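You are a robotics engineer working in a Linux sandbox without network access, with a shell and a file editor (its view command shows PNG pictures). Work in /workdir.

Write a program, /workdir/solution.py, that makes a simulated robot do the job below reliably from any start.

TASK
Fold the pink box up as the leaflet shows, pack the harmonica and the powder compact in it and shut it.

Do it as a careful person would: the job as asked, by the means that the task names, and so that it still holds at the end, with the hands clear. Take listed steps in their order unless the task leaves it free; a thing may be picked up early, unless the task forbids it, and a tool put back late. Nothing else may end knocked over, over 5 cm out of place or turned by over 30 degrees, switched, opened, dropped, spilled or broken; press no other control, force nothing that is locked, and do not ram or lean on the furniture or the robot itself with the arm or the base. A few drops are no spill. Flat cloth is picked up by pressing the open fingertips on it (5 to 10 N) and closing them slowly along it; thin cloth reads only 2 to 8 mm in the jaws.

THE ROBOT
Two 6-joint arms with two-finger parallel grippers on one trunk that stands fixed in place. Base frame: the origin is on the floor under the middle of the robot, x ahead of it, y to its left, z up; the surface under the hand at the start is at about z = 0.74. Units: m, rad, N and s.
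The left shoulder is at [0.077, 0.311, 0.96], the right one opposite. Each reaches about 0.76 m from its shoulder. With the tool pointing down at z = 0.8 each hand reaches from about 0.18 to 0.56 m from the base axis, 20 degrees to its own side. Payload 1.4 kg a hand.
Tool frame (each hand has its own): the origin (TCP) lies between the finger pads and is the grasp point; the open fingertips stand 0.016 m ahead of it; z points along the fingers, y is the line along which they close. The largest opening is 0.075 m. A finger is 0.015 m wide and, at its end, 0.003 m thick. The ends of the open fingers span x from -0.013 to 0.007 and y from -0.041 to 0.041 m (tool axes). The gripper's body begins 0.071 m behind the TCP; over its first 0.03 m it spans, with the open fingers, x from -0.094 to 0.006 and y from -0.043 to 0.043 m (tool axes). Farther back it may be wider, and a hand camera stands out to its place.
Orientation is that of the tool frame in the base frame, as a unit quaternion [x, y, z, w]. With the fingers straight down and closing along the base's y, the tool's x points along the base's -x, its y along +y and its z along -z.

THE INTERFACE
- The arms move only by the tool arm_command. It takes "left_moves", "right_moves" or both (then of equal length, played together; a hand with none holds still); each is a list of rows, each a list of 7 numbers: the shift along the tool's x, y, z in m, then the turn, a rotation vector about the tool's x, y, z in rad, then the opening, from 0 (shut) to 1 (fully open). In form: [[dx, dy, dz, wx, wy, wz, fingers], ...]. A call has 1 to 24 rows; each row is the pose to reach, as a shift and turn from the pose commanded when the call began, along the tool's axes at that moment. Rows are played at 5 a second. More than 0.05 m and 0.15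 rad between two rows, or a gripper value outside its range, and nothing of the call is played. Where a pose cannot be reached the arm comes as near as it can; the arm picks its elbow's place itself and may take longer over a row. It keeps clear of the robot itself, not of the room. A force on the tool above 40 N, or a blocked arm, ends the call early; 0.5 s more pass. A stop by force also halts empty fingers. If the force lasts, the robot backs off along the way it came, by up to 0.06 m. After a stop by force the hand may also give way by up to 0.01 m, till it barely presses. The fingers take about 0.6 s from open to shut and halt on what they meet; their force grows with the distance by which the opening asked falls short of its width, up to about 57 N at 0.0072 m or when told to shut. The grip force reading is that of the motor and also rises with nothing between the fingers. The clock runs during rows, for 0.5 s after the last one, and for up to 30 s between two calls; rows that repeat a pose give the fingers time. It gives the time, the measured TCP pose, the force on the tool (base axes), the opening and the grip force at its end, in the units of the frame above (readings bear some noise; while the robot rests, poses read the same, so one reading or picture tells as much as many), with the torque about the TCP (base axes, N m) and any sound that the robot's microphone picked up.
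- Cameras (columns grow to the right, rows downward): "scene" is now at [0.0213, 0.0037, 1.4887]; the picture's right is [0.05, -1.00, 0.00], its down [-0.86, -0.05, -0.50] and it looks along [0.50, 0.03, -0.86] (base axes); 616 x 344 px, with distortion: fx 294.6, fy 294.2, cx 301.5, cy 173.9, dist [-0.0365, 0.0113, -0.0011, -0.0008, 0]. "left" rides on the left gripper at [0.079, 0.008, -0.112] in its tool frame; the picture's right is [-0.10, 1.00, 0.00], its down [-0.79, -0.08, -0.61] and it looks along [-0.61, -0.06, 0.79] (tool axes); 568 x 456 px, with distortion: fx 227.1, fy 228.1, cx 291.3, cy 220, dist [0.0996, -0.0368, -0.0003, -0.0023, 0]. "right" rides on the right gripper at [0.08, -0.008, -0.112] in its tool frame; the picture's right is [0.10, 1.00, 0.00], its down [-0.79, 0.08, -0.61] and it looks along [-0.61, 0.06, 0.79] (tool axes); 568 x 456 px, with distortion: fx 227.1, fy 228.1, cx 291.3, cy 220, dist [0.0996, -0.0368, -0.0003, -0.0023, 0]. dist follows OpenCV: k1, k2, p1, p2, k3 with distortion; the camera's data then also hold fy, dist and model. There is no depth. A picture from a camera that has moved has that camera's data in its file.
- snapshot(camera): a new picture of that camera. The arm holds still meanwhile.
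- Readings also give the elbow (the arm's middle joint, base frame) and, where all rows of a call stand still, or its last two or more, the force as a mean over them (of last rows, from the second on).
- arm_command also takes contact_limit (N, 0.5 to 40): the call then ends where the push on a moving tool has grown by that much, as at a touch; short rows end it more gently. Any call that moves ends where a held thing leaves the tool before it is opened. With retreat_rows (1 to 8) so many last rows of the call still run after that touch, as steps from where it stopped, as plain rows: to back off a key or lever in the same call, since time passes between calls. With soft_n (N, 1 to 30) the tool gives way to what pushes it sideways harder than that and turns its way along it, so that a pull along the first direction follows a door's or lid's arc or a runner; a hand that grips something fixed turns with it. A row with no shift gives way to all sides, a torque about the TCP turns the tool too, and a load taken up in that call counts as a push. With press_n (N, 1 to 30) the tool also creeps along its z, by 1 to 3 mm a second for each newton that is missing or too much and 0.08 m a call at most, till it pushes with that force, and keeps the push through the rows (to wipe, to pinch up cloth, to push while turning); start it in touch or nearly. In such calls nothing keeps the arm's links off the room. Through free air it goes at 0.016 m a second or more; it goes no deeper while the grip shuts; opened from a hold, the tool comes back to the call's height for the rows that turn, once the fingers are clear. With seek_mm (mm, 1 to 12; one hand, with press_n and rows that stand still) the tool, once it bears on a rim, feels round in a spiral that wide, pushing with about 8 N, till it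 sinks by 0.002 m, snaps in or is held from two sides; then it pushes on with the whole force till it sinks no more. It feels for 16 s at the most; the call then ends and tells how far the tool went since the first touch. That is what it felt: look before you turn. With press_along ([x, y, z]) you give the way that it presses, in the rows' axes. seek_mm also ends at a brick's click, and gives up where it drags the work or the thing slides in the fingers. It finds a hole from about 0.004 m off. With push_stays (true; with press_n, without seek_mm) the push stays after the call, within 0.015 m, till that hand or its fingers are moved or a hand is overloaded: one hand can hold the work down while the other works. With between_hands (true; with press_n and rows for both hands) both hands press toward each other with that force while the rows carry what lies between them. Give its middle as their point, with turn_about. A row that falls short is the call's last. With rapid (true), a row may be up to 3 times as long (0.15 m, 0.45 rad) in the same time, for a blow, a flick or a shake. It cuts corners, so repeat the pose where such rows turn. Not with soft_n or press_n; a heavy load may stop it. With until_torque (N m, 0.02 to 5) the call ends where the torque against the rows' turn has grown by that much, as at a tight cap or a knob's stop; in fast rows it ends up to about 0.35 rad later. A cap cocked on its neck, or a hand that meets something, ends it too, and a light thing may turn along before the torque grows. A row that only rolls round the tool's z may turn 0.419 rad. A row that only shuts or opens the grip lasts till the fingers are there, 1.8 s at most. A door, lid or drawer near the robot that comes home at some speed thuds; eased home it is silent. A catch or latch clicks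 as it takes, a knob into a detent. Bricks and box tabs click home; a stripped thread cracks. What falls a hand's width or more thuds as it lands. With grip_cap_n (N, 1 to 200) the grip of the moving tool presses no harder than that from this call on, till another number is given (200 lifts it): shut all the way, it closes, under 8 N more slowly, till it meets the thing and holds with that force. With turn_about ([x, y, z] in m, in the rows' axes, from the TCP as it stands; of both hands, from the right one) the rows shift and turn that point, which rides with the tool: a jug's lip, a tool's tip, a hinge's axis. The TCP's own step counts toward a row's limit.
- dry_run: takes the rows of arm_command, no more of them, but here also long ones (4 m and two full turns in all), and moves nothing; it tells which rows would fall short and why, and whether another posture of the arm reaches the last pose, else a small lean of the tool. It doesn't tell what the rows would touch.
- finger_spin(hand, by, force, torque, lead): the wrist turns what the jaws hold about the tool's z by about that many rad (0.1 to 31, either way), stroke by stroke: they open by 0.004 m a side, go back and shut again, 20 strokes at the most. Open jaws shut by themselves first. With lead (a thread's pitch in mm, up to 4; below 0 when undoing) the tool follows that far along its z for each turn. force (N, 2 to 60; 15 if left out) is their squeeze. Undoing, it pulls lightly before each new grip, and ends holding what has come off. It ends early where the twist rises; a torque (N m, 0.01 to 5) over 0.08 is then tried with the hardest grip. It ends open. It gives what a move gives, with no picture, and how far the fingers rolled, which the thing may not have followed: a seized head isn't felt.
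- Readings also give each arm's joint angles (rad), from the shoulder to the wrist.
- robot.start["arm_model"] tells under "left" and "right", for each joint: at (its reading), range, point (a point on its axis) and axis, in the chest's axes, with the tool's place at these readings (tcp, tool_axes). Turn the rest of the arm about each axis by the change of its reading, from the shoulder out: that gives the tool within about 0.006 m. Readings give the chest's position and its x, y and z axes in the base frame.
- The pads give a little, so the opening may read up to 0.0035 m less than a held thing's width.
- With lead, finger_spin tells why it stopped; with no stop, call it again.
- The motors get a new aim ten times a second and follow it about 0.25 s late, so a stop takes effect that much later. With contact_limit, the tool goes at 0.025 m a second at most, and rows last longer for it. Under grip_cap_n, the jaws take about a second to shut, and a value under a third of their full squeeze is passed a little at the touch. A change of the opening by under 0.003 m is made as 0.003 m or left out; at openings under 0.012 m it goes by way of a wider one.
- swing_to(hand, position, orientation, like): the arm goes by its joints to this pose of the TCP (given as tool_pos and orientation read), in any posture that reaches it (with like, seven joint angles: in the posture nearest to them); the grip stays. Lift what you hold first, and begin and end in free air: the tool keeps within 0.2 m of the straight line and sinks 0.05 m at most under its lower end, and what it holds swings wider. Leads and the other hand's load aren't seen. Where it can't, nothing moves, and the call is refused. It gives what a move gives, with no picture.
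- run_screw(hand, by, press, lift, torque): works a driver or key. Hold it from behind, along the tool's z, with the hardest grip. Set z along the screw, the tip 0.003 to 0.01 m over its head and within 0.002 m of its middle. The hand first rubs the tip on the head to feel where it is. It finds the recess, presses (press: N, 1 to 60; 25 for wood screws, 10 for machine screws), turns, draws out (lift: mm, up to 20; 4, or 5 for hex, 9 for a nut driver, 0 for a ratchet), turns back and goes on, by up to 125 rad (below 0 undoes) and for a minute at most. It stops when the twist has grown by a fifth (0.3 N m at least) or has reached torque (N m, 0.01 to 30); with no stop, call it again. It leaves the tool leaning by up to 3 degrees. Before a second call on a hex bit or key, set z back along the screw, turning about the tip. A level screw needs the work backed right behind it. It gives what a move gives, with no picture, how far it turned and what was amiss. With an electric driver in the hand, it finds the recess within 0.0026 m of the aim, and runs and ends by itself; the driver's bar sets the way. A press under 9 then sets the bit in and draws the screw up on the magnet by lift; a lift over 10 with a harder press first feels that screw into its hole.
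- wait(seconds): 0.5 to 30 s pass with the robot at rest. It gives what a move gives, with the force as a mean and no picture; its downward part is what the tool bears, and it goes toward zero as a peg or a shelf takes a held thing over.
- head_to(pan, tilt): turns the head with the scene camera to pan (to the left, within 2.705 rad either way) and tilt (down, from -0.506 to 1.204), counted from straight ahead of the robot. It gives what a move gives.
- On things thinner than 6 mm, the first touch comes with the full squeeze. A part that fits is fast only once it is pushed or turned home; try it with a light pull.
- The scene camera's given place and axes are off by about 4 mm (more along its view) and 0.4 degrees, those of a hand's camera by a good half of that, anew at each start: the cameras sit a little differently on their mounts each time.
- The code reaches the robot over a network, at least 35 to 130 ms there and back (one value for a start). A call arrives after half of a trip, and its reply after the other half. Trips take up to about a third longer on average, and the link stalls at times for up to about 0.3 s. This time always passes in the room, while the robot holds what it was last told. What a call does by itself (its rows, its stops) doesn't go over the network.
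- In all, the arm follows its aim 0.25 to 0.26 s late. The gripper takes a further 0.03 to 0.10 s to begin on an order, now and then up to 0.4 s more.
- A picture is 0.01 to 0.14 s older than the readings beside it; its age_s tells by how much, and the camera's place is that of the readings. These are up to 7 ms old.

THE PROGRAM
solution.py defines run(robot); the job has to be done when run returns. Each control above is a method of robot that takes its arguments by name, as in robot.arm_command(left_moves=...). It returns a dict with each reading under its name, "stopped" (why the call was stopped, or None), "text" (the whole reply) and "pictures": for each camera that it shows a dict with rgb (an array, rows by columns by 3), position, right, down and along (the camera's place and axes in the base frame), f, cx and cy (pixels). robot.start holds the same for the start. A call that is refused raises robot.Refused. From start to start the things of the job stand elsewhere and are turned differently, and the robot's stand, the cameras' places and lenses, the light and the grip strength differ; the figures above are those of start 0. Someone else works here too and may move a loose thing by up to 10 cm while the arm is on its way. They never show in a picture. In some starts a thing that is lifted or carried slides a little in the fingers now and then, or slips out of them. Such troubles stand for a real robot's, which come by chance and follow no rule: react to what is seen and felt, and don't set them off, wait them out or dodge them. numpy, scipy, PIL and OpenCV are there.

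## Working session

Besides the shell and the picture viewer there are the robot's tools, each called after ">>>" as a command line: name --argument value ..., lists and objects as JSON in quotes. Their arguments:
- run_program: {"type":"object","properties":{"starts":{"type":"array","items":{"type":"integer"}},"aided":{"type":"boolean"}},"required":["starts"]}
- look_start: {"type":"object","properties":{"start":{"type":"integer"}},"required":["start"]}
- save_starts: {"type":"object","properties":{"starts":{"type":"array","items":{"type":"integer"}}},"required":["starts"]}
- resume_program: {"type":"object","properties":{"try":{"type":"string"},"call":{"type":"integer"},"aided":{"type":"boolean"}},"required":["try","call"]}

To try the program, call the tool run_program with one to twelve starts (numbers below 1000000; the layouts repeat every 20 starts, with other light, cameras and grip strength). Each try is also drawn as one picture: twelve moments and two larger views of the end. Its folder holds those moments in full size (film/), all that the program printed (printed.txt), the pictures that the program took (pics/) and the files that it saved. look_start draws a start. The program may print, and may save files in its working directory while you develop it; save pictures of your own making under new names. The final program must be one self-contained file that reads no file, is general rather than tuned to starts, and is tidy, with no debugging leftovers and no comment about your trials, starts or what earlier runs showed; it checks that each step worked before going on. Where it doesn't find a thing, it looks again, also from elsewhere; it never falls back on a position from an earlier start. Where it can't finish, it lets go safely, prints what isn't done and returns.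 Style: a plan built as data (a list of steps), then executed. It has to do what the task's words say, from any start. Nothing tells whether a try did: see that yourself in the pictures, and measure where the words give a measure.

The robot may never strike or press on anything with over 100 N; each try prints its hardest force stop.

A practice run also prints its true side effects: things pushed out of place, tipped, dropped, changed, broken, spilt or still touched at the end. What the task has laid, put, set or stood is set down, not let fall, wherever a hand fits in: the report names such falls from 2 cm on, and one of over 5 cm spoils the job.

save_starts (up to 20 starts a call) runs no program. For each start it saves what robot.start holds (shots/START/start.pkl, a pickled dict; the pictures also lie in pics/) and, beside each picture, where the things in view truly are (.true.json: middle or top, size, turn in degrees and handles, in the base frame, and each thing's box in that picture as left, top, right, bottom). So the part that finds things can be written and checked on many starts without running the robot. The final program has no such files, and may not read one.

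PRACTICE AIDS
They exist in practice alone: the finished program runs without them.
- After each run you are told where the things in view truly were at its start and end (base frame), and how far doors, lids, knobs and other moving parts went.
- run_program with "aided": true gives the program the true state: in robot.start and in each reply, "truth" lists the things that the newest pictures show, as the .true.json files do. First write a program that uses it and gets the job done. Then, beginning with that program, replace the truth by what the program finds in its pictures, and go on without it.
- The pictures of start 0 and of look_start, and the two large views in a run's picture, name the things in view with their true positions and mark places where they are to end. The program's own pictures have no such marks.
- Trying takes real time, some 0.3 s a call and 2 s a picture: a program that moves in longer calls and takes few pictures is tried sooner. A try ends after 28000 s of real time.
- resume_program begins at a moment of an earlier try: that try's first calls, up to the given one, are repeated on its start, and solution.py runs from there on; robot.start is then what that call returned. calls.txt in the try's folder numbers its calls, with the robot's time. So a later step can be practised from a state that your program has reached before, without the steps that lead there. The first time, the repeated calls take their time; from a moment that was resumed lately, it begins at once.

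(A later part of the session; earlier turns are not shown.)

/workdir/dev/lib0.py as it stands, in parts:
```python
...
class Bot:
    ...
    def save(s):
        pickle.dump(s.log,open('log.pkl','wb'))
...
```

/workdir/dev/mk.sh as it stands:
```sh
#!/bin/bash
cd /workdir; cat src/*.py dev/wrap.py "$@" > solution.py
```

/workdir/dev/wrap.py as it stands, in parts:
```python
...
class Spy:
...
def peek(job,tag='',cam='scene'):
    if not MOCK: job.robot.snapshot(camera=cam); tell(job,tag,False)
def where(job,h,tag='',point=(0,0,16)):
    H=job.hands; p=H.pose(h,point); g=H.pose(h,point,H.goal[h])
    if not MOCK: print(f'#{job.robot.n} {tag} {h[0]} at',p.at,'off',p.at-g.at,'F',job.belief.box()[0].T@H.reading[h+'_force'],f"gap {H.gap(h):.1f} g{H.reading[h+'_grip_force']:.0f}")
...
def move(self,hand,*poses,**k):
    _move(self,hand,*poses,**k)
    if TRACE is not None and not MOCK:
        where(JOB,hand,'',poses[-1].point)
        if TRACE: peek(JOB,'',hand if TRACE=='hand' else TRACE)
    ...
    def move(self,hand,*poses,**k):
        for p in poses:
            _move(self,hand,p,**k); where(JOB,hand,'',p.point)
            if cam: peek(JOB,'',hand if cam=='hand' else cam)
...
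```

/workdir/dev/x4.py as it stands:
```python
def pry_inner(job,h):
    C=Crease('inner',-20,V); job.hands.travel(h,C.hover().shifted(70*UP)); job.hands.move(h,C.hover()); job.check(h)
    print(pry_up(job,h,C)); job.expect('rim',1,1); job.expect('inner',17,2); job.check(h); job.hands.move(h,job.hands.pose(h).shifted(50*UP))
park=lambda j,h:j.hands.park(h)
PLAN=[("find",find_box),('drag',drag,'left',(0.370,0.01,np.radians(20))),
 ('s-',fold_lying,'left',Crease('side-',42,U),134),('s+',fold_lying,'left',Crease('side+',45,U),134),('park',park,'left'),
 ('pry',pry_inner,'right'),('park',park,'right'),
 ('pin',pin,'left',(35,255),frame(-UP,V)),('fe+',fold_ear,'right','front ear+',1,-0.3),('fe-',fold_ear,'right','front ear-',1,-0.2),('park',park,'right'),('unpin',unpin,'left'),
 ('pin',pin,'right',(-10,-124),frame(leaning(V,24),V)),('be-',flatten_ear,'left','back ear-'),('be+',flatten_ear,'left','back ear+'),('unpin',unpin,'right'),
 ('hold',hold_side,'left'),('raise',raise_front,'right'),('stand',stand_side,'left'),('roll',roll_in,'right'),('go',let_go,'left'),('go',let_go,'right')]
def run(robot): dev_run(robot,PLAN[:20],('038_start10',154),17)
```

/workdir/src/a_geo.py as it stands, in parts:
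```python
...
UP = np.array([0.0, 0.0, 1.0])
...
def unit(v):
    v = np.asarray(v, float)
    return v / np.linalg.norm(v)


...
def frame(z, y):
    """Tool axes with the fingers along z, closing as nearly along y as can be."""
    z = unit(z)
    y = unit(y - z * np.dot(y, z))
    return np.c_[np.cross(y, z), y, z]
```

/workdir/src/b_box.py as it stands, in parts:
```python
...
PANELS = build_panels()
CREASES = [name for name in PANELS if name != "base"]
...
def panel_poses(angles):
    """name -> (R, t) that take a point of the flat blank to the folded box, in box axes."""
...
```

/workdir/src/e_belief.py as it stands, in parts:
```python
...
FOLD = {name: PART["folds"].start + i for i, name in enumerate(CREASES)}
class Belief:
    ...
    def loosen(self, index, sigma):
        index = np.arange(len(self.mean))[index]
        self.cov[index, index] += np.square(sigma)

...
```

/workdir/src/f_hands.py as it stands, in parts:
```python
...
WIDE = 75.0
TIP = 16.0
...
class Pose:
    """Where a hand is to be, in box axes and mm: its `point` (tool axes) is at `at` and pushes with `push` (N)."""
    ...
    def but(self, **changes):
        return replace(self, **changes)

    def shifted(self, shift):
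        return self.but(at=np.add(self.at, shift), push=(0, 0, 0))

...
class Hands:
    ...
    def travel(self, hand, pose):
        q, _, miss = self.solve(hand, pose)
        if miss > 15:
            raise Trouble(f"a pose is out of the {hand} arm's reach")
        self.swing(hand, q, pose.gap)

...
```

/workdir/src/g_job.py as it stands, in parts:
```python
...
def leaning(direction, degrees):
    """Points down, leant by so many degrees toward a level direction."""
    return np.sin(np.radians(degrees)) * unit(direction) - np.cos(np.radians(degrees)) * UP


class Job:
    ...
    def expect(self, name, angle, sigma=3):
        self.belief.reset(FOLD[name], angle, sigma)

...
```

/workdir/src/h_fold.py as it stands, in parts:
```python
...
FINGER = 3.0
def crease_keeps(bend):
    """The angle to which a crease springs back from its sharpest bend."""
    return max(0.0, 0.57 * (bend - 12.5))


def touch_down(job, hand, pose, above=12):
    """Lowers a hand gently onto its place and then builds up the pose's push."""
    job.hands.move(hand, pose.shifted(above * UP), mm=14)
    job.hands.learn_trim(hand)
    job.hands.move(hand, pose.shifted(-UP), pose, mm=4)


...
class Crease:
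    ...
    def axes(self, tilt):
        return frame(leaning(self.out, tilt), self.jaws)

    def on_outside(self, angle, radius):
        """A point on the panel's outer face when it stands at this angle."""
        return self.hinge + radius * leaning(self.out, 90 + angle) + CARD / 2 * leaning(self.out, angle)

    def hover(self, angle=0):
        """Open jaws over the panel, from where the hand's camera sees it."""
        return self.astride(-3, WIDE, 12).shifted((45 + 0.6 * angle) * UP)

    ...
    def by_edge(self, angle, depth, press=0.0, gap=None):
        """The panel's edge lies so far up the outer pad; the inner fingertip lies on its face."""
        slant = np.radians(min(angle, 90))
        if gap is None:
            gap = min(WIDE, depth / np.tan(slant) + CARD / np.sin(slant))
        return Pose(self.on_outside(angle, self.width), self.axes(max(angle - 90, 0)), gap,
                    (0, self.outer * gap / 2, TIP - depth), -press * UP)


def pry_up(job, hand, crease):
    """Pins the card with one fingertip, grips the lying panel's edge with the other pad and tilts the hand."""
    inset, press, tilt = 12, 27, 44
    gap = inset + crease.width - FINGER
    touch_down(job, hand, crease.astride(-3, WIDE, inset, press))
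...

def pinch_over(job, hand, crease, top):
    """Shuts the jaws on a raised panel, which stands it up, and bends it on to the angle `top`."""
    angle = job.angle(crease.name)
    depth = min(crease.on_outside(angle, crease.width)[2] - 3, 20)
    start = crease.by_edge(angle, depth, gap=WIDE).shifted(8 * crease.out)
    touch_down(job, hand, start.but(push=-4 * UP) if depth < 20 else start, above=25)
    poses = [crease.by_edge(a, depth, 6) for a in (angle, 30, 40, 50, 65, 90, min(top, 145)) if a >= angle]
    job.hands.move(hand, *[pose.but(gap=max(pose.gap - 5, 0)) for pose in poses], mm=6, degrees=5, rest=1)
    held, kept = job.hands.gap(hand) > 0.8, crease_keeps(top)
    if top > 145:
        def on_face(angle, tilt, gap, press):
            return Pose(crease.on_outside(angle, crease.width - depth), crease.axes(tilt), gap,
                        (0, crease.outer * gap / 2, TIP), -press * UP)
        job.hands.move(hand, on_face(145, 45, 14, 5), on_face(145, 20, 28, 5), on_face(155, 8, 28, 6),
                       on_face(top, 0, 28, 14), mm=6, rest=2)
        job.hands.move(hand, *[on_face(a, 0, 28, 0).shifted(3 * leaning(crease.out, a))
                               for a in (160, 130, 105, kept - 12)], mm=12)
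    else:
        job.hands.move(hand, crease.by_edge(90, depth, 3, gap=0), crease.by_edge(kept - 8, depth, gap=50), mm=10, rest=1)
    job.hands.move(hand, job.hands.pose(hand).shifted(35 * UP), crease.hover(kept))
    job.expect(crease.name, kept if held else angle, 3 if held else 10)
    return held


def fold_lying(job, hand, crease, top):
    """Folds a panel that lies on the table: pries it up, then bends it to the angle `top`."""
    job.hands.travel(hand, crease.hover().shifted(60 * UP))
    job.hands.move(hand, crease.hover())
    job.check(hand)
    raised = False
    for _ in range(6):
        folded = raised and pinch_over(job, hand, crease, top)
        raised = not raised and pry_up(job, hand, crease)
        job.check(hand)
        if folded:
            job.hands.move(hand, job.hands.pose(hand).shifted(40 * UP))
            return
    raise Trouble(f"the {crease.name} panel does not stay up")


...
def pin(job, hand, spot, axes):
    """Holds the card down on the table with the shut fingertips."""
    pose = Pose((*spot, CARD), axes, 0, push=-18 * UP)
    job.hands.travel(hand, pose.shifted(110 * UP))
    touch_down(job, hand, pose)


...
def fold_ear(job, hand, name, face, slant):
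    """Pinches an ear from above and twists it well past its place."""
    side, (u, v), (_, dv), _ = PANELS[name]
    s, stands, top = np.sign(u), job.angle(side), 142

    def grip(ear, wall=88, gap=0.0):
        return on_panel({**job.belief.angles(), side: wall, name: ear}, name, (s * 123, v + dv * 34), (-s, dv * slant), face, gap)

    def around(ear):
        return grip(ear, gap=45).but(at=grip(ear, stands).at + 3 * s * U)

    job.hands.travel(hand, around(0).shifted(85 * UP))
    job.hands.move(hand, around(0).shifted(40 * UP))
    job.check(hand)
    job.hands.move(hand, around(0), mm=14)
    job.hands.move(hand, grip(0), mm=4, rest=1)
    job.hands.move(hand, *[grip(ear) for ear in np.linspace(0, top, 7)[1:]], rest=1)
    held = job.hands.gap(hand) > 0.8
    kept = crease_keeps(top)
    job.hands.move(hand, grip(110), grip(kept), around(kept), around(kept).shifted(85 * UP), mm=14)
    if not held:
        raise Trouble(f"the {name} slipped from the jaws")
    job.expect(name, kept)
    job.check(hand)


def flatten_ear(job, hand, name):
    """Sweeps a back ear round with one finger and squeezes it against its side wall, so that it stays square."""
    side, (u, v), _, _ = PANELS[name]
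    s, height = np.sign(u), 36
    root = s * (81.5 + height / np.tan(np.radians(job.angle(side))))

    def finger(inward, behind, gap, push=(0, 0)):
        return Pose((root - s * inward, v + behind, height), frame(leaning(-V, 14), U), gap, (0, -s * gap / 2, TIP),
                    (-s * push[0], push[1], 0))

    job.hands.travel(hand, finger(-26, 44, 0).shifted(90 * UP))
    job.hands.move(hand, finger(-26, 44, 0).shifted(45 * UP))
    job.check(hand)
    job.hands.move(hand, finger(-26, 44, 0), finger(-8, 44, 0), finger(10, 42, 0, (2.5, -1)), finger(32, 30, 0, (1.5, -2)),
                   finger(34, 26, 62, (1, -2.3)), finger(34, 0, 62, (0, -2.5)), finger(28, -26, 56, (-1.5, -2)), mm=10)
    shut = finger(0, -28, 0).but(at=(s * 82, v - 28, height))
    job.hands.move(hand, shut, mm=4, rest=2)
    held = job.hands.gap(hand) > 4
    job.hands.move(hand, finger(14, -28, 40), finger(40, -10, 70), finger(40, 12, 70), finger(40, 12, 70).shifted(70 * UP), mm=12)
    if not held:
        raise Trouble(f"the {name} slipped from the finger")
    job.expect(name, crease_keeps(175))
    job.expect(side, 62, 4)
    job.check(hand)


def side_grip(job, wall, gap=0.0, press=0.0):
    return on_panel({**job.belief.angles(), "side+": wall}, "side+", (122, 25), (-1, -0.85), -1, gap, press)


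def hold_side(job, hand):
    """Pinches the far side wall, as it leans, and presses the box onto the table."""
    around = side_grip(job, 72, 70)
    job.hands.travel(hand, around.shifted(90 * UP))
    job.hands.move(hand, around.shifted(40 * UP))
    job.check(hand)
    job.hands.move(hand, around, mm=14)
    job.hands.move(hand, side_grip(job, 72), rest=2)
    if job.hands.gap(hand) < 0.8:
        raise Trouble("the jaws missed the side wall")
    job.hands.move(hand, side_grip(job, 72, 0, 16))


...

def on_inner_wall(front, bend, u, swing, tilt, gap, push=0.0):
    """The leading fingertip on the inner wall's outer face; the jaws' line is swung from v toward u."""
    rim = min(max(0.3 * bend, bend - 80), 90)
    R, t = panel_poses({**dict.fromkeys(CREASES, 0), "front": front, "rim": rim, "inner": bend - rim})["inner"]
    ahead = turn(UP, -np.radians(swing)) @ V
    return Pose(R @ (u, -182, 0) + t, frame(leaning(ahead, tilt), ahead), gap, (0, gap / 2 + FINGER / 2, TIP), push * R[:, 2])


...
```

```bash
cd /workdir; python3 - <<'E'
s=open('src/h_fold.py').read()
a=s.index('def pinch_over'); b=s.index('def fold_lying')
new='''def pinch_over(job, hand, crease, press):
    """Shuts the jaws on a raised panel, bends it over, presses it flat and lets it rise again slowly."""
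    angle = job.angle(crease.name)
    depth = min(crease.on_outside(angle, crease.width)[2] - 3, 16)
    start = crease.by_edge(angle, depth, gap=WIDE).shifted(8 * crease.out)
    touch_down(job, hand, start.but(push=-4 * UP) if depth < 16 else start, above=25)
    poses = [crease.by_edge(a, depth, 6) for a in (angle, 30, 40, 50, 65, 90, 125) if a >= angle]
    job.hands.move(hand, *[pose.but(gap=max(pose.gap - 5, 0)) for pose in poses], mm=6, degrees=5, rest=1)
    held, kept = job.hands.gap(hand) > 0.8, crease_keeps(170)
    for a, tilt, gap, share in ((128, 30, 14, 0.25), (135, 12, 26, 0.4), (145, 0, 28, 0.7), (160, 0, 28, 0.9), (172, 0, 28, 1)):
        pose = crease.on_face(a, depth, tilt, gap, share * press)
        job.hands.move(hand, pose, mm=6, rest=1); where(job, hand, 'flat', pose.point); peek(job)
    job.hands.move(hand, *[crease.on_face(a, depth, 0, 28, 0) for a in (165, 140, 115, kept, kept - 14)], mm=10)
    job.hands.move(hand, job.hands.pose(hand).shifted(35 * UP), crease.hover(kept))
    job.expect(crease.name, kept if held else angle, 3 if held else 10)
    return held


'''
s=s[:a]+new+s[b:]
s=s.replace('''                    (0, self.outer * gap / 2, TIP - depth), -press * UP)
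''','''                    (0, self.outer * gap / 2, TIP - depth), -press * UP)

    def on_face(self, angle, depth, tilt, gap, press):
        """The outer fingertip presses on the outer face of a panel that is bent over, so far from its edge."""
        return Pose(self.on_outside(angle, self.width - depth), self.axes(tilt), gap,
                    (0, self.outer * gap / 2, TIP), -press * unit(leaning(self.out, angle) + UP))
''')
s=s.replace("def fold_lying(job, hand, crease, top):","def fold_lying(job, hand, crease, press):").replace("pinch_over(job, hand, crease, top)","pinch_over(job, hand, crease, press)").replace("pries it up, then bends it to the angle `top`.","pries it up, then presses it flat so that it stays upright.")
open('src/h_fold.py','w').write(s)
E
sed -i "s/U),134)/U),25)/g; s/^def run.*/def run(robot): dev_run(robot,PLAN[:5],('031_start10',36),2)/" dev/x4.py; dev/mk.sh dev/x4.py; OMP_NUM_THREADS=1 python3 dev/feas.py 370,10,20
```

```text
True
(370.0, 10.0, 20.0) roll a23
```

>>> resume_program --try "031_start10" --call 36 --aided true

```text
start 10: the program ran to its end; ended at 175 s after 73 calls; force stops 0; side effects: none; picture: runs/042_start10/film.png
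truly, at the start (base frame, m): pink box middle [0.351, 0.054, 0.741], turned 23.0 degrees; harmonica middle [0.589, 0.187, 0.749], turned -7.0 degrees; pink box inside top [0.35, 0.056, 0.743], turned 23.0 degrees; powder compact middle [0.608, -0.156, 0.748], turned -63.0 degrees; cedar ring middle [0.335, 0.505, 0.79], turned -81.0 degrees; folded orange t-shirt middle [0.336, 0.51, 0.771], turned -89.0 degrees; folded red t-shirt middle [0.335, 0.502, 0.75], turned -91.0 degrees; pink box left front ear middle [0.29, -0.084, 0.741], turned to -0.0 degrees (shut 90.0, open 0.0); pink box wall top middle [0.406, -0.074, 0.741], turned to -0.0 degrees (shut 90.0, open 0.0); pink box inner wall middle [0.419, -0.104, 0.741], turned to -0.0 degrees (shut 90.0, open 0.0); pink box front wall middle [0.393, -0.044, 0.741], turned to -0.0 degrees (shut 90.0, open 0.0); pink box left side middle [0.249, 0.01, 0.741], turned to -0.0 degrees (shut 90.0, open 0.0); pink box right front ear middle [0.494, 0.004, 0.741], turned to -0.0 degrees (shut 90.0, open 0.0); pink box lid flap middle [0.232, 0.333, 0.741], turned to 0.0 degrees (shut 90.0, open 0.0); pink box left back ear middle [0.209, 0.105, 0.741], turned to 0.0 degrees (shut 90.0, open 0.0); blue shorts middle [0.571, 0.48, 0.775], its own corners (two of the hem, then the upper outer ends) [[0.522, 0.496, 0.745], [0.564, 0.38, 0.745], [0.605, 0.428, 0.745], [0.602, 0.473, 0.745]], the middle of its top edge [0.665, 0.509, 0.749], 26% lying open
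truly, at the end (base frame, m): pink box middle [0.414, 0.031, 0.741], turned 20.0 degrees; harmonica middle [0.589, 0.187, 0.749], turned -7.0 degrees; pink box inside top [0.413, 0.033, 0.743], turned 20.0 degrees; powder compact middle [0.608, -0.156, 0.748], turned -63.0 degrees; pink box right side middle [0.518, 0.069, 0.742], turned to 0.1 degrees (shut 90.0, open 0.0); pink box right back ear middle [0.484, 0.165, 0.742], turned to 0.3 degrees (shut 90.0, open 0.0); pink box back wall middle [0.378, 0.131, 0.742], turned to 0.0 degrees (shut 90.0, open 0.0); pink box right front ear middle [0.553, -0.028, 0.742], turned to 0.4 degrees (shut 90.0, open 0.0); pink box left side middle [0.319, -0.002, 0.764], turned to 50.2 degrees (shut 90.0, open 0.0); pink box left back ear middle [0.285, 0.094, 0.764], turned to 0.1 degrees (shut 90.0, open 0.0); pink box front wall middle [0.449, -0.069, 0.742], turned to 0.3 degrees (shut 90.0, open 0.0); pink box right lid wing middle [0.436, 0.263, 0.742], turned to 0.1 degrees (shut 90.0, open 0.0); pink box lid middle [0.344, 0.227, 0.742], turned to -0.0 degrees (shut 90.0, open 0.0); pink box wall top middle [0.46, -0.1, 0.742], turned to -0.0 degrees (shut 90.0, open 0.0); pink box left front ear middle [0.354, -0.099, 0.764], turned to -0.0 degrees (shut 90.0, open 0.0); cedar block middle [0.295, -0.435, 0.779], turned -73.0 degrees
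truly, parts that move: pink box left front ear turns from 90 (shut) to 0 (open) degrees: -0 at the start, -0 to -0 on the way, -0 at the end; pink box wall top turns from 90 (shut) to 0 (open) degrees: -0 at the start, -0.1 to -0 on the way, -0 at the end; pink box inner wall turns from 90 (shut) to 0 (open) degrees: -0 at the start, -0.1 to -0 on the way, -0 at the end; pink box front wall turns from 90 (shut) to 0 (open) degrees: -0 at the start, -0 to 0.6 on the way, 0.3 at the end; pink box left side turns from 90 (shut) to 0 (open) degrees: -0 at the start, -0 to 124.8 on the way, 50.2 at the end; pink box right front ear turns from 90 (shut) to 0 (open) degrees: -0 at the start, -0 to 0.4 on the way, 0.4 at the end; pink box lid flap turns from 90 (shut) to 0 (open) degrees: 0 at the start, 0 to 0 on the way, -0 at the end; pink box left back ear turns from 90 (shut) to 0 (open) degrees: 0 at the start, 0 to 0.1 on the way, 0.1 at the end
== 2 s- @36 t=58.7
#39 l(211, 303) box(372,21,22) err[-0.4 -6.8 -0.3]
#46 l(112, 250) box(371,20,22) err[-1.1 -8.1 -0.8] s-=19/20
#51 flat l at [-36.4  36.4  18.4] off [ 19.9  -5.6 -17.8] F [ 1.7 -3.3  0.3] gap 14.5 g1
#52  box(423,31,20) s-=99
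#53 flat l at [-22.5  34.3   9.7] off [ 29.8  -7.7 -23.2] F [ 2.3 -2.7 -1.6] gap 26.5 g0
#54  box(448,40,21) s-=72
#55 flat l at [-19.   34.6   2.3] off [ 28.2  -7.4 -25. ] F [ 1.  -2.6  2.4] gap 26.5 g0
#56  box(449,41,21) s-=64
#57 flat l at [-18.4  35.4   0.4] off [ 23.3  -6.6 -17.2] F [-3.4  2.7 14.1] gap 26.5 g0
#58  box(449,41,21)
#59 flat l at [-20.2  34.8   0. ] off [19.  -7.2 -8.9] F [-1.3  0.3 20.7] gap 26.5 g0
#60  box(449,41,21)
#63 l(47, 228) REJECTED box(417,31,20) err[-47.1 -19.1   1.2] s-=50/90
== 3 s+ @64 t=96.5
#67 l(20, 328) REJECTED box(417,31,20) err[-47.1 -19.1   1.2] s-=50/90
#74 l(23, 278) REJECTED box(416,31,20) err[-46.1 -19.1   1.2] s+=0/5 s-=50/90
#81 l(22, 274) REJECTED box(416,31,20) err[-46.1 -19.1   1.2] s+=0/5 s-=50/90
#88 l(23, 271) REJECTED box(415,31,20) err[-45.1 -19.1   1.2] s+=0/5 s-=50/90
#95 l(24, 303) REJECTED box(415,31,20) err[-45.1 -19.1   1.2] s+=0/5 s-=50/90
#102 l(22, 299) REJECTED box(414,32,20) err[-44.1 -20.1   1.2] s+=0/5 s-=50/90
#109 l(23, 287) REJECTED box(414,31,20) err[-44.1 -19.1   1.2] s+=0/5 s-=50/90
FAILED in s+ Trouble('the side+ panel does not stay up')
```

```bash
cd /workdir; python3 - <<'E'
s=open('src/h_fold.py').read()
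s=s.replace("(angle, 30, 40, 50, 65, 90, 125)","(angle, 30, 40, 50, 65, 90, 132)")
s=s.replace("((128, 30, 14, 0.25), (135, 12, 26, 0.4), (145, 0, 28, 0.7), (160, 0, 28, 0.9), (172, 0, 28, 1))","((138, 44, 0, 0.8), (144, 40, 14, 0.9), (152, 15, 26, 1), (162, 0, 28, 1), (172, 0, 28, 1))")
s=s.replace("-press * unit(leaning(self.out, angle) + UP))","press * leaning(-self.out, 0.33 * (175 - angle)))")
open('src/h_fold.py','w').write(s)
E
sed -i "s/PLAN\[:5\]/PLAN[:3]/" dev/x4.py; dev/mk.sh dev/x4.py; OMP_NUM_THREADS=1 python3 dev/feas.py 370,10,20
```

```text
True
(370.0, 10.0, 20.0) roll a23
```

>>> resume_program --try "031_start10" --call 36 --aided true

```text
start 10: the program ran to its end; ended at 98 s after 28 calls; force stops 0; side effects: none; picture: runs/043_start10/film.png
truly, at the start (base frame, m): pink box middle [0.351, 0.054, 0.741], turned 23.0 degrees; harmonica middle [0.589, 0.187, 0.749], turned -7.0 degrees; pink box inside top [0.35, 0.056, 0.743], turned 23.0 degrees; powder compact middle [0.608, -0.156, 0.748], turned -63.0 degrees; cedar ring middle [0.335, 0.505, 0.79], turned -81.0 degrees; folded orange t-shirt middle [0.336, 0.51, 0.771], turned -89.0 degrees; folded red t-shirt middle [0.335, 0.502, 0.75], turned -91.0 degrees; pink box left front ear middle [0.29, -0.084, 0.741], turned to -0.0 degrees (shut 90.0, open 0.0); pink box wall top middle [0.406, -0.074, 0.741], turned to -0.0 degrees (shut 90.0, open 0.0); pink box inner wall middle [0.419, -0.104, 0.741], turned to -0.0 degrees (shut 90.0, open 0.0); pink box front wall middle [0.393, -0.044, 0.741], turned to -0.0 degrees (shut 90.0, open 0.0); pink box left side middle [0.249, 0.01, 0.741], turned to -0.0 degrees (shut 90.0, open 0.0); pink box right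 front ear middle [0.494, 0.004, 0.741], turned to -0.0 degrees (shut 90.0, open 0.0); pink box lid flap middle [0.232, 0.333, 0.741], turned to 0.0 degrees (shut 90.0, open 0.0); pink box left back ear middle [0.209, 0.105, 0.741], turned to 0.0 degrees (shut 90.0, open 0.0); blue shorts middle [0.571, 0.48, 0.775], its own corners (two of the hem, then the upper outer ends) [[0.522, 0.496, 0.745], [0.564, 0.38, 0.745], [0.605, 0.428, 0.745], [0.602, 0.473, 0.745]], the middle of its top edge [0.665, 0.509, 0.749], 26% lying open
truly, at the end (base frame, m): pink box middle [0.384, 0.023, 0.742], turned 22.0 degrees; harmonica middle [0.589, 0.187, 0.749], turned -7.0 degrees; pink box inside top [0.383, 0.025, 0.743], turned 22.0 degrees; powder compact middle [0.608, -0.156, 0.748], turned -63.0 degrees; pink box left side middle [0.307, -0.008, 0.771], turned to 87.6 degrees (shut 90.0, open 0.0); pink box left back ear middle [0.262, 0.083, 0.771], turned to -16.8 degrees (shut 90.0, open 0.0); pink box left front ear middle [0.337, -0.105, 0.771], turned to -16.7 degrees (shut 90.0, open 0.0); pink box back wall middle [0.345, 0.122, 0.742], turned to -0.0 degrees (shut 90.0, open 0.0); cedar block middle [0.295, -0.435, 0.779], turned -73.0 degrees; pink box left lid wing middle [0.214, 0.182, 0.742], turned to 0.1 degrees (shut 90.0, open 0.0); brush middle [0.37, -0.435, 0.784], turned -88.0 degrees; folded grey shorts middle [0.336, -0.432, 0.763], turned -89.0 degrees; pink box front wall middle [0.423, -0.076, 0.742], turned to 0.1 degrees (shut 90.0, open 0.0); pink box lid middle [0.307, 0.216, 0.741], turned to 0.0 degrees (shut 90.0, open 0.0); folded black shorts middle [0.323, -0.442, 0.747], turned -91.0 degrees; pink box wall top middle [0.436,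 -0.106, 0.742], turned to -0.0 degrees (shut 90.0, open 0.0)
truly, parts that move: pink box left front ear turns from 90 (shut) to 0 (open) degrees: -0 at the start, -34.9 to -0 on the way, -16.7 at the end; pink box wall top turns from 90 (shut) to 0 (open) degrees: -0 at the start, -0.1 to -0 on the way, -0 at the end; pink box inner wall turns from 90 (shut) to 0 (open) degrees: -0 at the start, -0.1 to -0 on the way, -0.1 at the end; pink box front wall turns from 90 (shut) to 0 (open) degrees: -0 at the start, -0 to 0.5 on the way, 0.1 at the end; pink box left side turns from 90 (shut) to 0 (open) degrees: -0 at the start, -0 to 151.2 on the way, 87.6 at the end; pink box right front ear turns from 90 (shut) to 0 (open) degrees: -0 at the start, -0 to 0.2 on the way, 0.2 at the end; pink box lid flap turns from 90 (shut) to 0 (open) degrees: 0 at the start, 0 to 0 on the way, -0 at the end; pink box left back ear turns from 90 (shut) to 0 (open) degrees: 0 at the start, -35.2 to 0.1 on the way, -16.8 at the end
== 2 s- @36 t=58.7
#39 l(211, 305) box(372,21,22) err[-0.4 -6.8 -0.3]
#46 l(120, 245) box(372,20,22) err[-1.5 -7.3 -0.7] s-=19/20
#51 flat l at [-49.5  38.2  27.6] off [ 1.4 -3.9 -3.5] F [-7.2  1.7 19.8] gap 2.2 g51
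#52  box(373,16,22) s-=135
#53 flat l at [-47.5  38.3  22.7] off [ 0.2 -3.7 -5.3] F [-4.9 -0.1 18.7] gap 15.5 g8
#54  box(373,16,22) s-=142 be-=-8 fe-=-8
#55 flat l at [-47.6  38.2  21.7] off [-3.3 -3.8 -1.3] F [-3.4 -0.2 20.5] gap 27.2 g5
#56  box(373,16,22) s-=146 be-=-20 fe-=-20
#57 flat l at [-48.8  38.   21.1] off [-7.6 -4.   4.9] F [-0.9 -1.7 25.6] gap 26.5 g2
#58  box(373,16,22) s-=149 be-=-28 fe-=-28
#59 flat l at [-49.1  40.5  16.7] off [-9.8 -1.5  7.7] F [-2.3 -0.6 31.1] gap 26.5 g2
#60  box(373,16,22) s-=151 be-=-35 fe-=-35
#63 l(138, 246) box(384,23,22) err[-0.1 -7.6 -0.6] s-=88/90 be-=-17/-0 fe-=-17/0
== end @64 t=97.5
```

```bash
cd /workdir
python3 - <<'E'
s=open('src/h_fold.py').read()
s=s.replace('''    for a, tilt, gap, share in ((138, 44, 0, 0.8), (144, 40, 14, 0.9), (152, 15, 26, 1), (162, 0, 28, 1), (172, 0, 28, 1)):
        pose = crease.on_face(a, depth, tilt, gap, share * press)
        job.hands.move(hand, pose, mm=6, rest=1); where(job, hand, 'flat', pose.point); peek(job)
''','''    job.hands.move(hand, *[crease.on_face(a, depth, tilt, gap, share * press) for a, tilt, gap, share in (
        (138, 44, 0, 0.8), (144, 40, 14, 0.9), (152, 15, 26, 1), (162, 0, 28, 1), (172, 0, 28, 1))], mm=6, rest=6)
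    where(job, hand, 'flat', crease.on_face(172, depth, 0, 28, 0).point); peek(job)
''')
s=s.replace("crease_keeps(170)","crease_keeps(165)")
s=s.replace('''    job.expect(crease.name, kept if held else angle, 3 if held else 10)
    return held
''','''    job.expect(crease.name, kept if held else angle, 3 if held else 10)
    for name in CREASES:
        if held and PANELS[name][0] == crease.name:
            job.expect(name, -16)
    return held
''')
s=s.replace("grip(ear, gap=45).but(at=grip(ear, stands).at + 3 * s * U)","grip(ear, gap=45).but(at=grip(ear, stands).at)")
s=s.replace("    s, stands, top = np.sign(u), job.angle(side), 142","    s, stands, splay, top = np.sign(u), job.angle(side), job.angle(name), 142")
s=s.replace("around(0).shifted(85 * UP))\n    job.hands.move(hand, around(0).shifted(40 * UP))","around(splay / 2).shifted(85 * UP))\n    job.hands.move(hand, around(splay / 2).shifted(40 * UP))").replace("job.hands.move(hand, around(0), mm=14)","job.hands.move(hand, around(splay / 2), mm=14)")
s=s.replace("finger(-26, 44, 0)","finger(-32, 44, 0)").replace("    job.expect(side, 62, 4)\n","    job.belief.loosen(FOLD[side], 4)\n")
s=s.replace("around = side_grip(job, 72, 70)","around = side_grip(job, 84, 70)").replace("job.hands.move(hand, side_grip(job, 72), rest=2)","job.hands.move(hand, side_grip(job, 84), rest=2)").replace("side_grip(job, 72, 0, 16)","side_grip(job, 76, 0, 16)")
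a=s.index('def on_inner_wall')
s=s[:a]+'''def on_inner_wall(front, bend, tilt, gap, push=0.0):
    """The leading fingertip on the inner wall's outer face, while the wall's top is bent over by `bend`."""
    rim = min(max(0.3 * bend, bend - 80), 90)
    R, t = panel_poses({**dict.fromkeys(CREASES, 0), "front": front, "rim": rim, "inner": bend - rim})["inner"]
    return Pose(R @ (-15, -182, 0) + t, frame(leaning(V, tilt), V), gap, (0, gap / 2 + FINGER / 2, TIP), push * R[:, 2])


def raise_front(job, hand):
    """Gets under the pried inner wall and pushes the front wall up by it."""
    start = on_inner_wall(0, 0, 45, 0).but(at=(-15, -196, 8))
    job.hands.travel(hand, start.shifted((0, -30, 90)))
    job.hands.move(hand, start.shifted((0, -22, 15)))
    job.hands.move(hand, start.shifted((0, -15, 0)), start, mm=6)
    job.hands.move(hand, *[on_inner_wall(front, bend, 45, 0, 3) for front, bend in (
        (8, 32), (20, 36), (40, 38), (55, 40), (70, 40), (82, 42))], mm=10); where(job, hand, 'lift'); peek(job)


def roll_in(job, hand):
    """Rolls the inner wall in with one finger and squeezes it home."""
    for bend, tilt, gap, push in ((48, 40, 0, 5), (70, 25, 20, 8), (90, 10, 50, 9), (110, 0, 66, 9), (130, 0, 56, 8), (155, 0, 40, 4), (180, 0, 12, 0)):
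        pose = on_inner_wall(90, bend, tilt, gap, push)
        job.hands.move(hand, pose, mm=8); where(job, hand, 'roll', pose.point); peek(job)
    job.hands.move(hand, pose.but(gap=0, point=(0, 0, TIP), at=(-15, -73, 22)), rest=3); where(job, hand, 'squeeze'); peek(job)
'''
open('src/h_fold.py','w').write(s)
E
sed -i "s/PLAN\[:3\]/PLAN[:20]/" dev/x4.py; dev/mk.sh dev/x4.py; OMP_NUM_THREADS=1 python3 dev/feas.py 370/380,10,20 v
```

```text
True
(370.0, 10.0, 20.0) be- s13
True
(380.0, 10.0, 20.0) be- s13
```

>>> resume_program --try "031_start10" --call 36 --aided true

```text
start 10: the program ran to its end; ended at 87 s after 15 calls; force stops 1, the hardest at 40 N; side effects: parcel box left side is still touched; picture: runs/044_start10/film.png
truly, at the start (base frame, m): pink box middle [0.351, 0.054, 0.741], turned 23.0 degrees; harmonica middle [0.589, 0.187, 0.749], turned -7.0 degrees; pink box inside top [0.35, 0.056, 0.743], turned 23.0 degrees; powder compact middle [0.608, -0.156, 0.748], turned -63.0 degrees; cedar ring middle [0.335, 0.505, 0.79], turned -81.0 degrees; folded orange t-shirt middle [0.336, 0.51, 0.771], turned -89.0 degrees; folded red t-shirt middle [0.335, 0.502, 0.75], turned -91.0 degrees; pink box left front ear middle [0.29, -0.084, 0.741], turned to -0.0 degrees (shut 90.0, open 0.0); pink box wall top middle [0.406, -0.074, 0.741], turned to -0.0 degrees (shut 90.0, open 0.0); pink box inner wall middle [0.419, -0.104, 0.741], turned to -0.0 degrees (shut 90.0, open 0.0); pink box front wall middle [0.393, -0.044, 0.741], turned to -0.0 degrees (shut 90.0, open 0.0); pink box left side middle [0.249, 0.01, 0.741], turned to -0.0 degrees (shut 90.0, open 0.0); pink box right front ear middle [0.494, 0.004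, 0.741], turned to -0.0 degrees (shut 90.0, open 0.0); pink box lid flap middle [0.232, 0.333, 0.741], turned to 0.0 degrees (shut 90.0, open 0.0); pink box left back ear middle [0.209, 0.105, 0.741], turned to 0.0 degrees (shut 90.0, open 0.0); blue shorts middle [0.571, 0.48, 0.775], its own corners (two of the hem, then the upper outer ends) [[0.522, 0.496, 0.745], [0.564, 0.38, 0.745], [0.605, 0.428, 0.745], [0.602, 0.473, 0.745]], the middle of its top edge [0.665, 0.509, 0.749], 26% lying open
truly, at the end (base frame, m): pink box middle [0.401, 0.026, 0.741], turned 23.0 degrees; harmonica middle [0.589, 0.187, 0.749], turned -7.0 degrees; pink box inside top [0.4, 0.028, 0.743], turned 23.0 degrees; powder compact middle [0.608, -0.156, 0.748], turned -63.0 degrees; pink box left side middle [0.327, -0.005, 0.771], turned to 92.5 degrees (shut 90.0, open 0.0); pink box left back ear middle [0.287, 0.09, 0.771], turned to -1.1 degrees (shut 90.0, open 0.0); pink box back wall middle [0.36, 0.124, 0.742], turned to 0.0 degrees (shut 90.0, open 0.0); pink box left front ear middle [0.366, -0.1, 0.771], turned to -1.1 degrees (shut 90.0, open 0.0); pink box left lid wing middle [0.228, 0.183, 0.742], turned to 0.1 degrees (shut 90.0, open 0.0); pink box front wall middle [0.442, -0.072, 0.742], turned to 0.1 degrees (shut 90.0, open 0.0); pink box lid middle [0.321, 0.218, 0.742], turned to 0.0 degrees (shut 90.0, open 0.0); pink box right side middle [0.503, 0.069, 0.742], turned to 0.2 degrees (shut 90.0, open 0.0); pink box right back ear middle [0.464, 0.164, 0.742], turned to 0.4 degrees (shut 90.0, open 0.0); pink box wall top middle [0.454, -0.102, 0.742], turned to -0.0 degrees (shut 90.0, open 0.0); cedar block middle [0.295, -0.435, 0.779], turned -73.0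 degrees; pink box inner wall middle [0.467, -0.132, 0.742], turned to -0.1 degrees (shut 90.0, open 0.0)
truly, parts that move: pink box left front ear turns from 90 (shut) to 0 (open) degrees: -0 at the start, -1.1 to -0 on the way, -1.1 at the end; pink box wall top turns from 90 (shut) to 0 (open) degrees: -0 at the start, -0.1 to -0 on the way, -0 at the end; pink box inner wall turns from 90 (shut) to 0 (open) degrees: -0 at the start, -0.1 to -0 on the way, -0.1 at the end; pink box front wall turns from 90 (shut) to 0 (open) degrees: -0 at the start, -0 to 0.6 on the way, 0.1 at the end; pink box left side turns from 90 (shut) to 0 (open) degrees: -0 at the start, -0 to 132.3 on the way, 92.5 at the end; pink box right front ear turns from 90 (shut) to 0 (open) degrees: -0 at the start, -0 to 0.3 on the way, 0.3 at the end; pink box lid flap turns from 90 (shut) to 0 (open) degrees: 0 at the start, 0 to 0 on the way, -0 at the end; pink box left back ear turns from 90 (shut) to 0 (open) degrees: 0 at the start, -1.1 to 0.2 on the way, -1.1 at the end
== 2 s- @36 t=58.7
#39 l(211, 305) box(372,21,22) err[-0.4 -6.8 -0.3]
#46 l(117, 242) box(372,20,22) err[-1.3 -6.8 -0.5] s-=19/20
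  #51 STOP in row 11 (left hand): the force on the tool passed its limit at 40
FAILED in s- Trouble('the left arm was stopped: stopped in row 11 (left hand): the force on the tool passed its limit at 40 N (the readings are from after the stop); the commanded pose is now the measured one')
```

```bash
cd /workdir; tail -8 runs/044_start10/calls.txt | cut -c1-260; ls runs/044_start10/film; python3 - <<'E'
from PIL import Image
import glob
fs=sorted(glob.glob('/workdir/runs/044_start10/film/*.png'))[-6:]
ims=[Image.open(f).convert('RGB') for f in fs]; print(ims[0].size)
W=Image.new('RGB',(1440,720))
for i,im in enumerate(ims):
    w,h=im.size; W.paste(im.crop((int(w*.28),int(h*.25),int(w*.68),int(h*.79))).resize((480,360),Image.LANCZOS),(480*(i%3),360*(i//3)))
W.save('/workdir/v/a.png')
E
```

```text
44 71.0 s arm_command
45 73.8 s arm_command
46 74.0 s snapshot
47 75.3 s arm_command
48 77.5 s arm_command
49 83.0 s arm_command
50 84.0 s arm_command
51 86.8 s arm_command
00_59s.png
01_59s.png
02_66s.png
03_66s.png
04_71s.png
05_71s.png
06_77s.png
07_77s.png
08_83s.png
09_83s.png
10_87s.png
11_87s.png
(640, 400)
```

View /workdir/v/a.png

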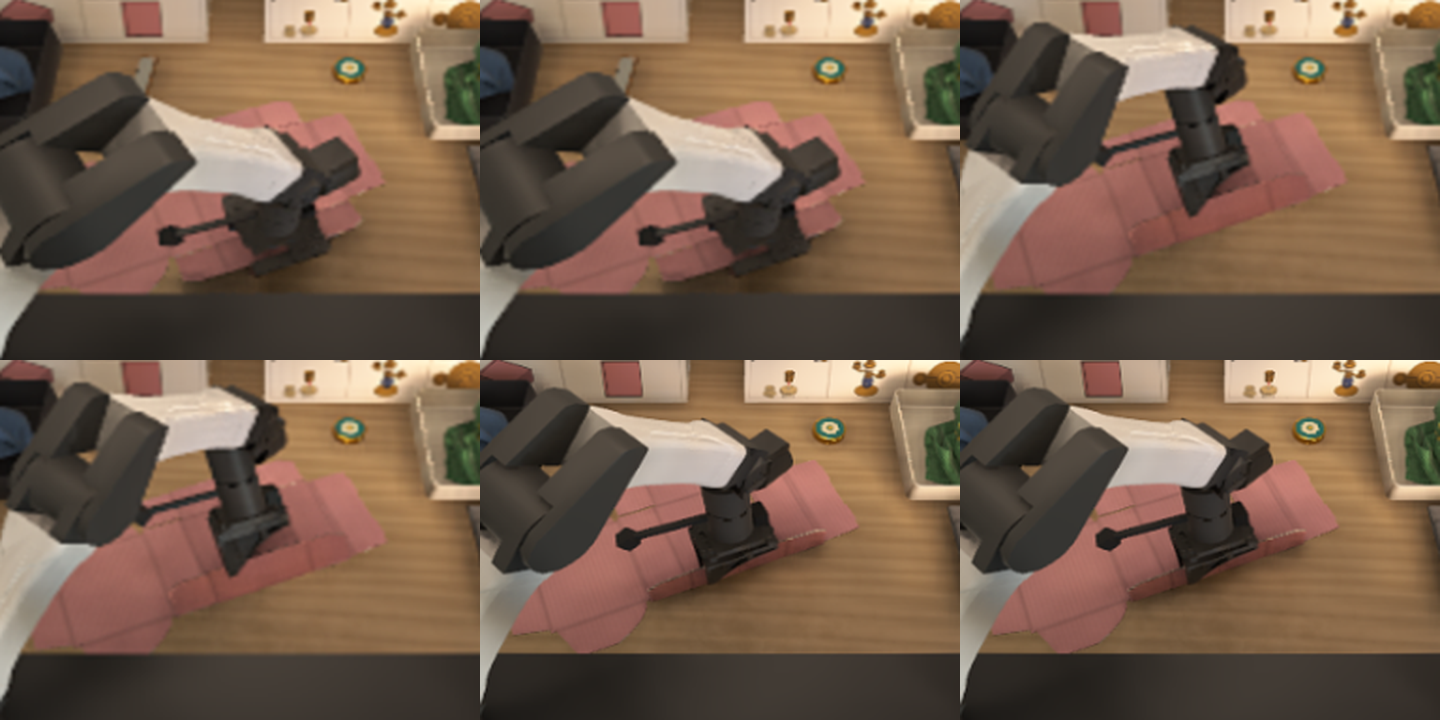

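```bash
cd /workdir; python3 - <<'E'
s=open('src/h_fold.py').read()
a=s.index("    job.hands.move(hand, *[crease.on_face(a, depth, tilt, gap, share * press)"); b=s.index("    job.hands.move(hand, *[crease.on_face(a, depth, 0, 28, 0)")
s=s[:a]+'''    for a, tilt, gap, share in ((136, 44, 0, 0.75), (141, 42, 14, 0.85), (149, 20, 26, 0.95), (157, 4, 28, 1)):
        pose = crease.on_face(a, depth, tilt, gap, share * press)
        job.hands.move(hand, pose, mm=6, degrees=4, rest=1); where(job, hand, 'flat', pose.point); peek(job)
'''+s[b:]
s=s.replace("0.33 * (175 - angle)","0.5 * (180 - angle)").replace("[2] - 3, 16)","[2] - 3, 13)").replace("if depth < 16 else","if depth < 13 else").replace("for a in (165, 140, 115, kept, kept - 14)","for a in (150, 132, 112, kept, kept - 14)")
s=s.replace("axes, 0, push=-18 * UP)","axes, 0, push=-22 * UP)")
open('src/h_fold.py','w').write(s)
s=open('dev/x4.py').read()
s=s.replace(" ('s-',"," ('pin',pin,'right',(0,-118),frame(leaning(V,26),V)),('s-',").replace("('park',park,'left'),\n","('park',park,'left'),('unpin',unpin,'right'),\n").replace("PLAN[:20]","PLAN[:6]").replace("42,U","30,U").replace("45,U","30,U").replace("U),25)","U),26)")
open('dev/x4.py','w').write(s)
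E
dev/mk.sh dev/x4.py; OMP_NUM_THREADS=1 python3 dev/feas.py 370,-30/10/40,20 v
```

```text
     s+ 1 16 l [110.  30. 138.] [-0.05, -0.0, -1.0] [0.55, 1.04, 0.6, 1.51, 1.53, -0.67]
True
(370.0, -30.0, 20.0) s+ m-16,a21 | be- s13
     s+ 1 16 l [110.  30. 138.] [-0.05, -0.0, -1.0] [0.55, 1.04, 0.6, 1.51, 1.53, -0.67]
True
(370.0, 10.0, 20.0) s+ m-16,a21 | be- s13
     s+ 1 16 l [110.  30. 138.] [-0.05, -0.0, -1.0] [0.55, 1.04, 0.6, 1.51, 1.53, -0.67]
True
(370.0, 40.0, 20.0) s+ m-16,a21 | be- s13
```

```bash
cd /workdir; sed -i "s/'side-',30/'side-',40/; s/'side+',30/'side+',45/" dev/x4.py; dev/mk.sh dev/x4.py; OMP_NUM_THREADS=1 python3 dev/feas.py 370,10,20 v
```

```text
True
(370.0, 10.0, 20.0) be- s13
```

>>> resume_program --try "031_start10" --call 36 --aided true

```text
start 10: the program ran to its end; ended at 146 s after 56 calls; force stops 0; side effects: parcel box front is still touched; picture: runs/045_start10/film.png
truly, at the start (base frame, m): pink box middle [0.351, 0.054, 0.741], turned 23.0 degrees; harmonica middle [0.589, 0.187, 0.749], turned -7.0 degrees; pink box inside top [0.35, 0.056, 0.743], turned 23.0 degrees; powder compact middle [0.608, -0.156, 0.748], turned -63.0 degrees; cedar ring middle [0.335, 0.505, 0.79], turned -81.0 degrees; folded orange t-shirt middle [0.336, 0.51, 0.771], turned -89.0 degrees; folded red t-shirt middle [0.335, 0.502, 0.75], turned -91.0 degrees; pink box left front ear middle [0.29, -0.084, 0.741], turned to -0.0 degrees (shut 90.0, open 0.0); pink box wall top middle [0.406, -0.074, 0.741], turned to -0.0 degrees (shut 90.0, open 0.0); pink box inner wall middle [0.419, -0.104, 0.741], turned to -0.0 degrees (shut 90.0, open 0.0); pink box front wall middle [0.393, -0.044, 0.741], turned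 to -0.0 degrees (shut 90.0, open 0.0); pink box left side middle [0.249, 0.01, 0.741], turned to -0.0 degrees (shut 90.0, open 0.0); pink box right front ear middle [0.494, 0.004, 0.741], turned to -0.0 degrees (shut 90.0, open 0.0); pink box lid flap middle [0.232, 0.333, 0.741], turned to 0.0 degrees (shut 90.0, open 0.0); pink box left back ear middle [0.209, 0.105, 0.741], turned to 0.0 degrees (shut 90.0, open 0.0); blue shorts middle [0.571, 0.48, 0.775], its own corners (two of the hem, then the upper outer ends) [[0.522, 0.496, 0.745], [0.564, 0.38, 0.745], [0.605, 0.428, 0.745], [0.602, 0.473, 0.745]], the middle of its top edge [0.665, 0.509, 0.749], 26% lying open
truly, at the end (base frame, m): pink box middle [0.371, 0.02, 0.741], turned 22.0 degrees; harmonica middle [0.589, 0.187, 0.749], turned -7.0 degrees; pink box inside top [0.37, 0.022, 0.743], turned 22.0 degrees; powder compact middle [0.608, -0.156, 0.748], turned -63.0 degrees; pink box wall top middle [0.423, -0.109, 0.741], turned to 0.8 degrees (shut 90.0, open 0.0); pink box front wall middle [0.411, -0.078, 0.741], turned to -0.1 degrees (shut 90.0, open 0.0); pink box inner wall middle [0.436, -0.139, 0.742], turned to -0.0 degrees (shut 90.0, open 0.0); pink box left front ear middle [0.324, -0.108, 0.771], turned to -18.4 degrees (shut 90.0, open 0.0); pink box right front ear middle [0.494, -0.039, 0.771], turned to -17.3 degrees (shut 90.0, open 0.0); pink box left side middle [0.294, -0.011, 0.771], turned to 87.5 degrees (shut 90.0, open 0.0); pink box right side middle [0.448, 0.051, 0.771], turned to 87.3 degrees (shut 90.0, open 0.0); pink box back wall middle [0.331, 0.119, 0.742], turned to -0.0 degrees (shut 90.0, open 0.0); pink box left back ear middle [0.248, 0.079, 0.771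], turned to -18.6 degrees (shut 90.0, open 0.0); pink box right back ear middle [0.418, 0.149, 0.771], turned to -17.4 degrees (shut 90.0, open 0.0); cedar ring middle [0.335, 0.505, 0.79], turned -81.0 degrees; pink box lid flap middle [0.257, 0.302, 0.742], turned to 0.0 degrees (shut 90.0, open 0.0)
truly, parts that move: pink box left front ear turns from 90 (shut) to 0 (open) degrees: -0 at the start, -38.7 to -0 on the way, -18.4 at the end; pink box wall top turns from 90 (shut) to 0 (open) degrees: -0 at the start, -0 to 0.8 on the way, 0.8 at the end; pink box inner wall turns from 90 (shut) to 0 (open) degrees: -0 at the start, -0 to -0 on the way, -0 at the end; pink box front wall turns from 90 (shut) to 0 (open) degrees: -0 at the start, -0.1 to -0 on the way, -0.1 at the end; pink box left side turns from 90 (shut) to 0 (open) degrees: -0 at the start, -0 to 152.1 on the way, 87.5 at the end; pink box right front ear turns from 90 (shut) to 0 (open) degrees: -0 at the start, -36.2 to -0 on the way, -17.3 at the end; pink box lid flap turns from 90 (shut) to 0 (open) degrees: 0 at the start, 0 to 0 on the way, 0 at the end; pink box left back ear turns from 90 (shut) to 0 (open) degrees: 0 at the start, -39 to 0.1 on the way, -18.6 at the end
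== 2 pin @36 t=58.7
== 3 s- @39 t=65.5
#42 l(202, 294) box(372,21,22) err[-0.7 -7.3 -0.4]
#49 l(105, 233) box(371,20,22) err[-0.6 -7.1 -0.3] s-=19/20
#54 flat l at [-43.   38.6  30.4] off [ 6.8 -1.5 -3.7] F [-2.5 -6.4 15.7] gap 2.5 g45
#55  box(372,21,22) s-=136
#56 flat l at [-40.   39.4  26.3] off [ 6.9 -0.6 -5.1] F [-8.   1.1 19. ] gap 15.5 g8
#57  box(372,21,22) s-=143 fe-=-11 be-=-11
#58 flat l at [-39.3  39.2  23.6] off [ 3.6 -0.8 -2.8] F [-4.  -2.2 20.4] gap 25.5 g7
#59  box(372,21,22) s-=149 fe-=-27 be-=-27
#60 flat l at [-38.1  39.7  21.5] off [ 1.7 -0.3  0.7] F [-3.9 -3.2 23.5] gap 29.0 g3
#61  box(372,21,22) s-=152 be-=-39 fe-=-39
#64 l(134, 276) box(372,21,22) err[ 0.3 -8.5 -0.4] fe-=-18/-17 s-=88/86 be-=-19/-16
== 4 s+ @65 t=103.5
#68 l(232, 321) box(372,21,22) err[ 0.8 -6.1 -0.7]
#75 l(142, 256) box(373,21,22) err[-0.1 -5.1 -0.8] s+=18/18
#80 flat l at [40.6 44.9 31.1] off [-9.  -0.1 -3.4] F [ 3.3  2.7 20.8] gap 2.5 g51
#81  box(371,20,22) s+=137 be+=-2 fe+=-3
#82 flat l at [39.8 45.8 26.3] off [-7.   0.8 -5.2] F [ 5.2  0.9 20.3] gap 15.5 g8
#83  box(371,20,22) s+=143 be+=-11 fe+=-11
#84 flat l at [38.1 46.5 23.7] off [-4.9  1.5 -2.7] F [ 4.6  1.6 21.2] gap 25.3 g7
#85  box(371,20,22) s+=148 be+=-26 fe+=-26
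#86 flat l at [38.2 46.1 20.4] off [-1.7  1.1 -0.4] F [ 2.2  1.7 23.1] gap 28.8 g3
#87  box(371,20,22) s+=151 be+=-36 fe+=-36
#90 l(176, 270) box(371,20,22) err[ 1.5 -5.4 -0.3] s+=87/86 fe+=-17/-17 be+=-17/-18
== 5 park @91 t=142.8
== end @92 t=145.6
```

```bash
cd /workdir; sed -i "s/; where(job, hand, 'flat', pose.point); peek(job)//" src/h_fold.py; sed -i "s/^def run.*/def run(robot): dev_run(robot,PLAN[:22],('045_start10',92),6)/" dev/x4.py; dev/mk.sh dev/x4.py
```

```text
(no output)
```

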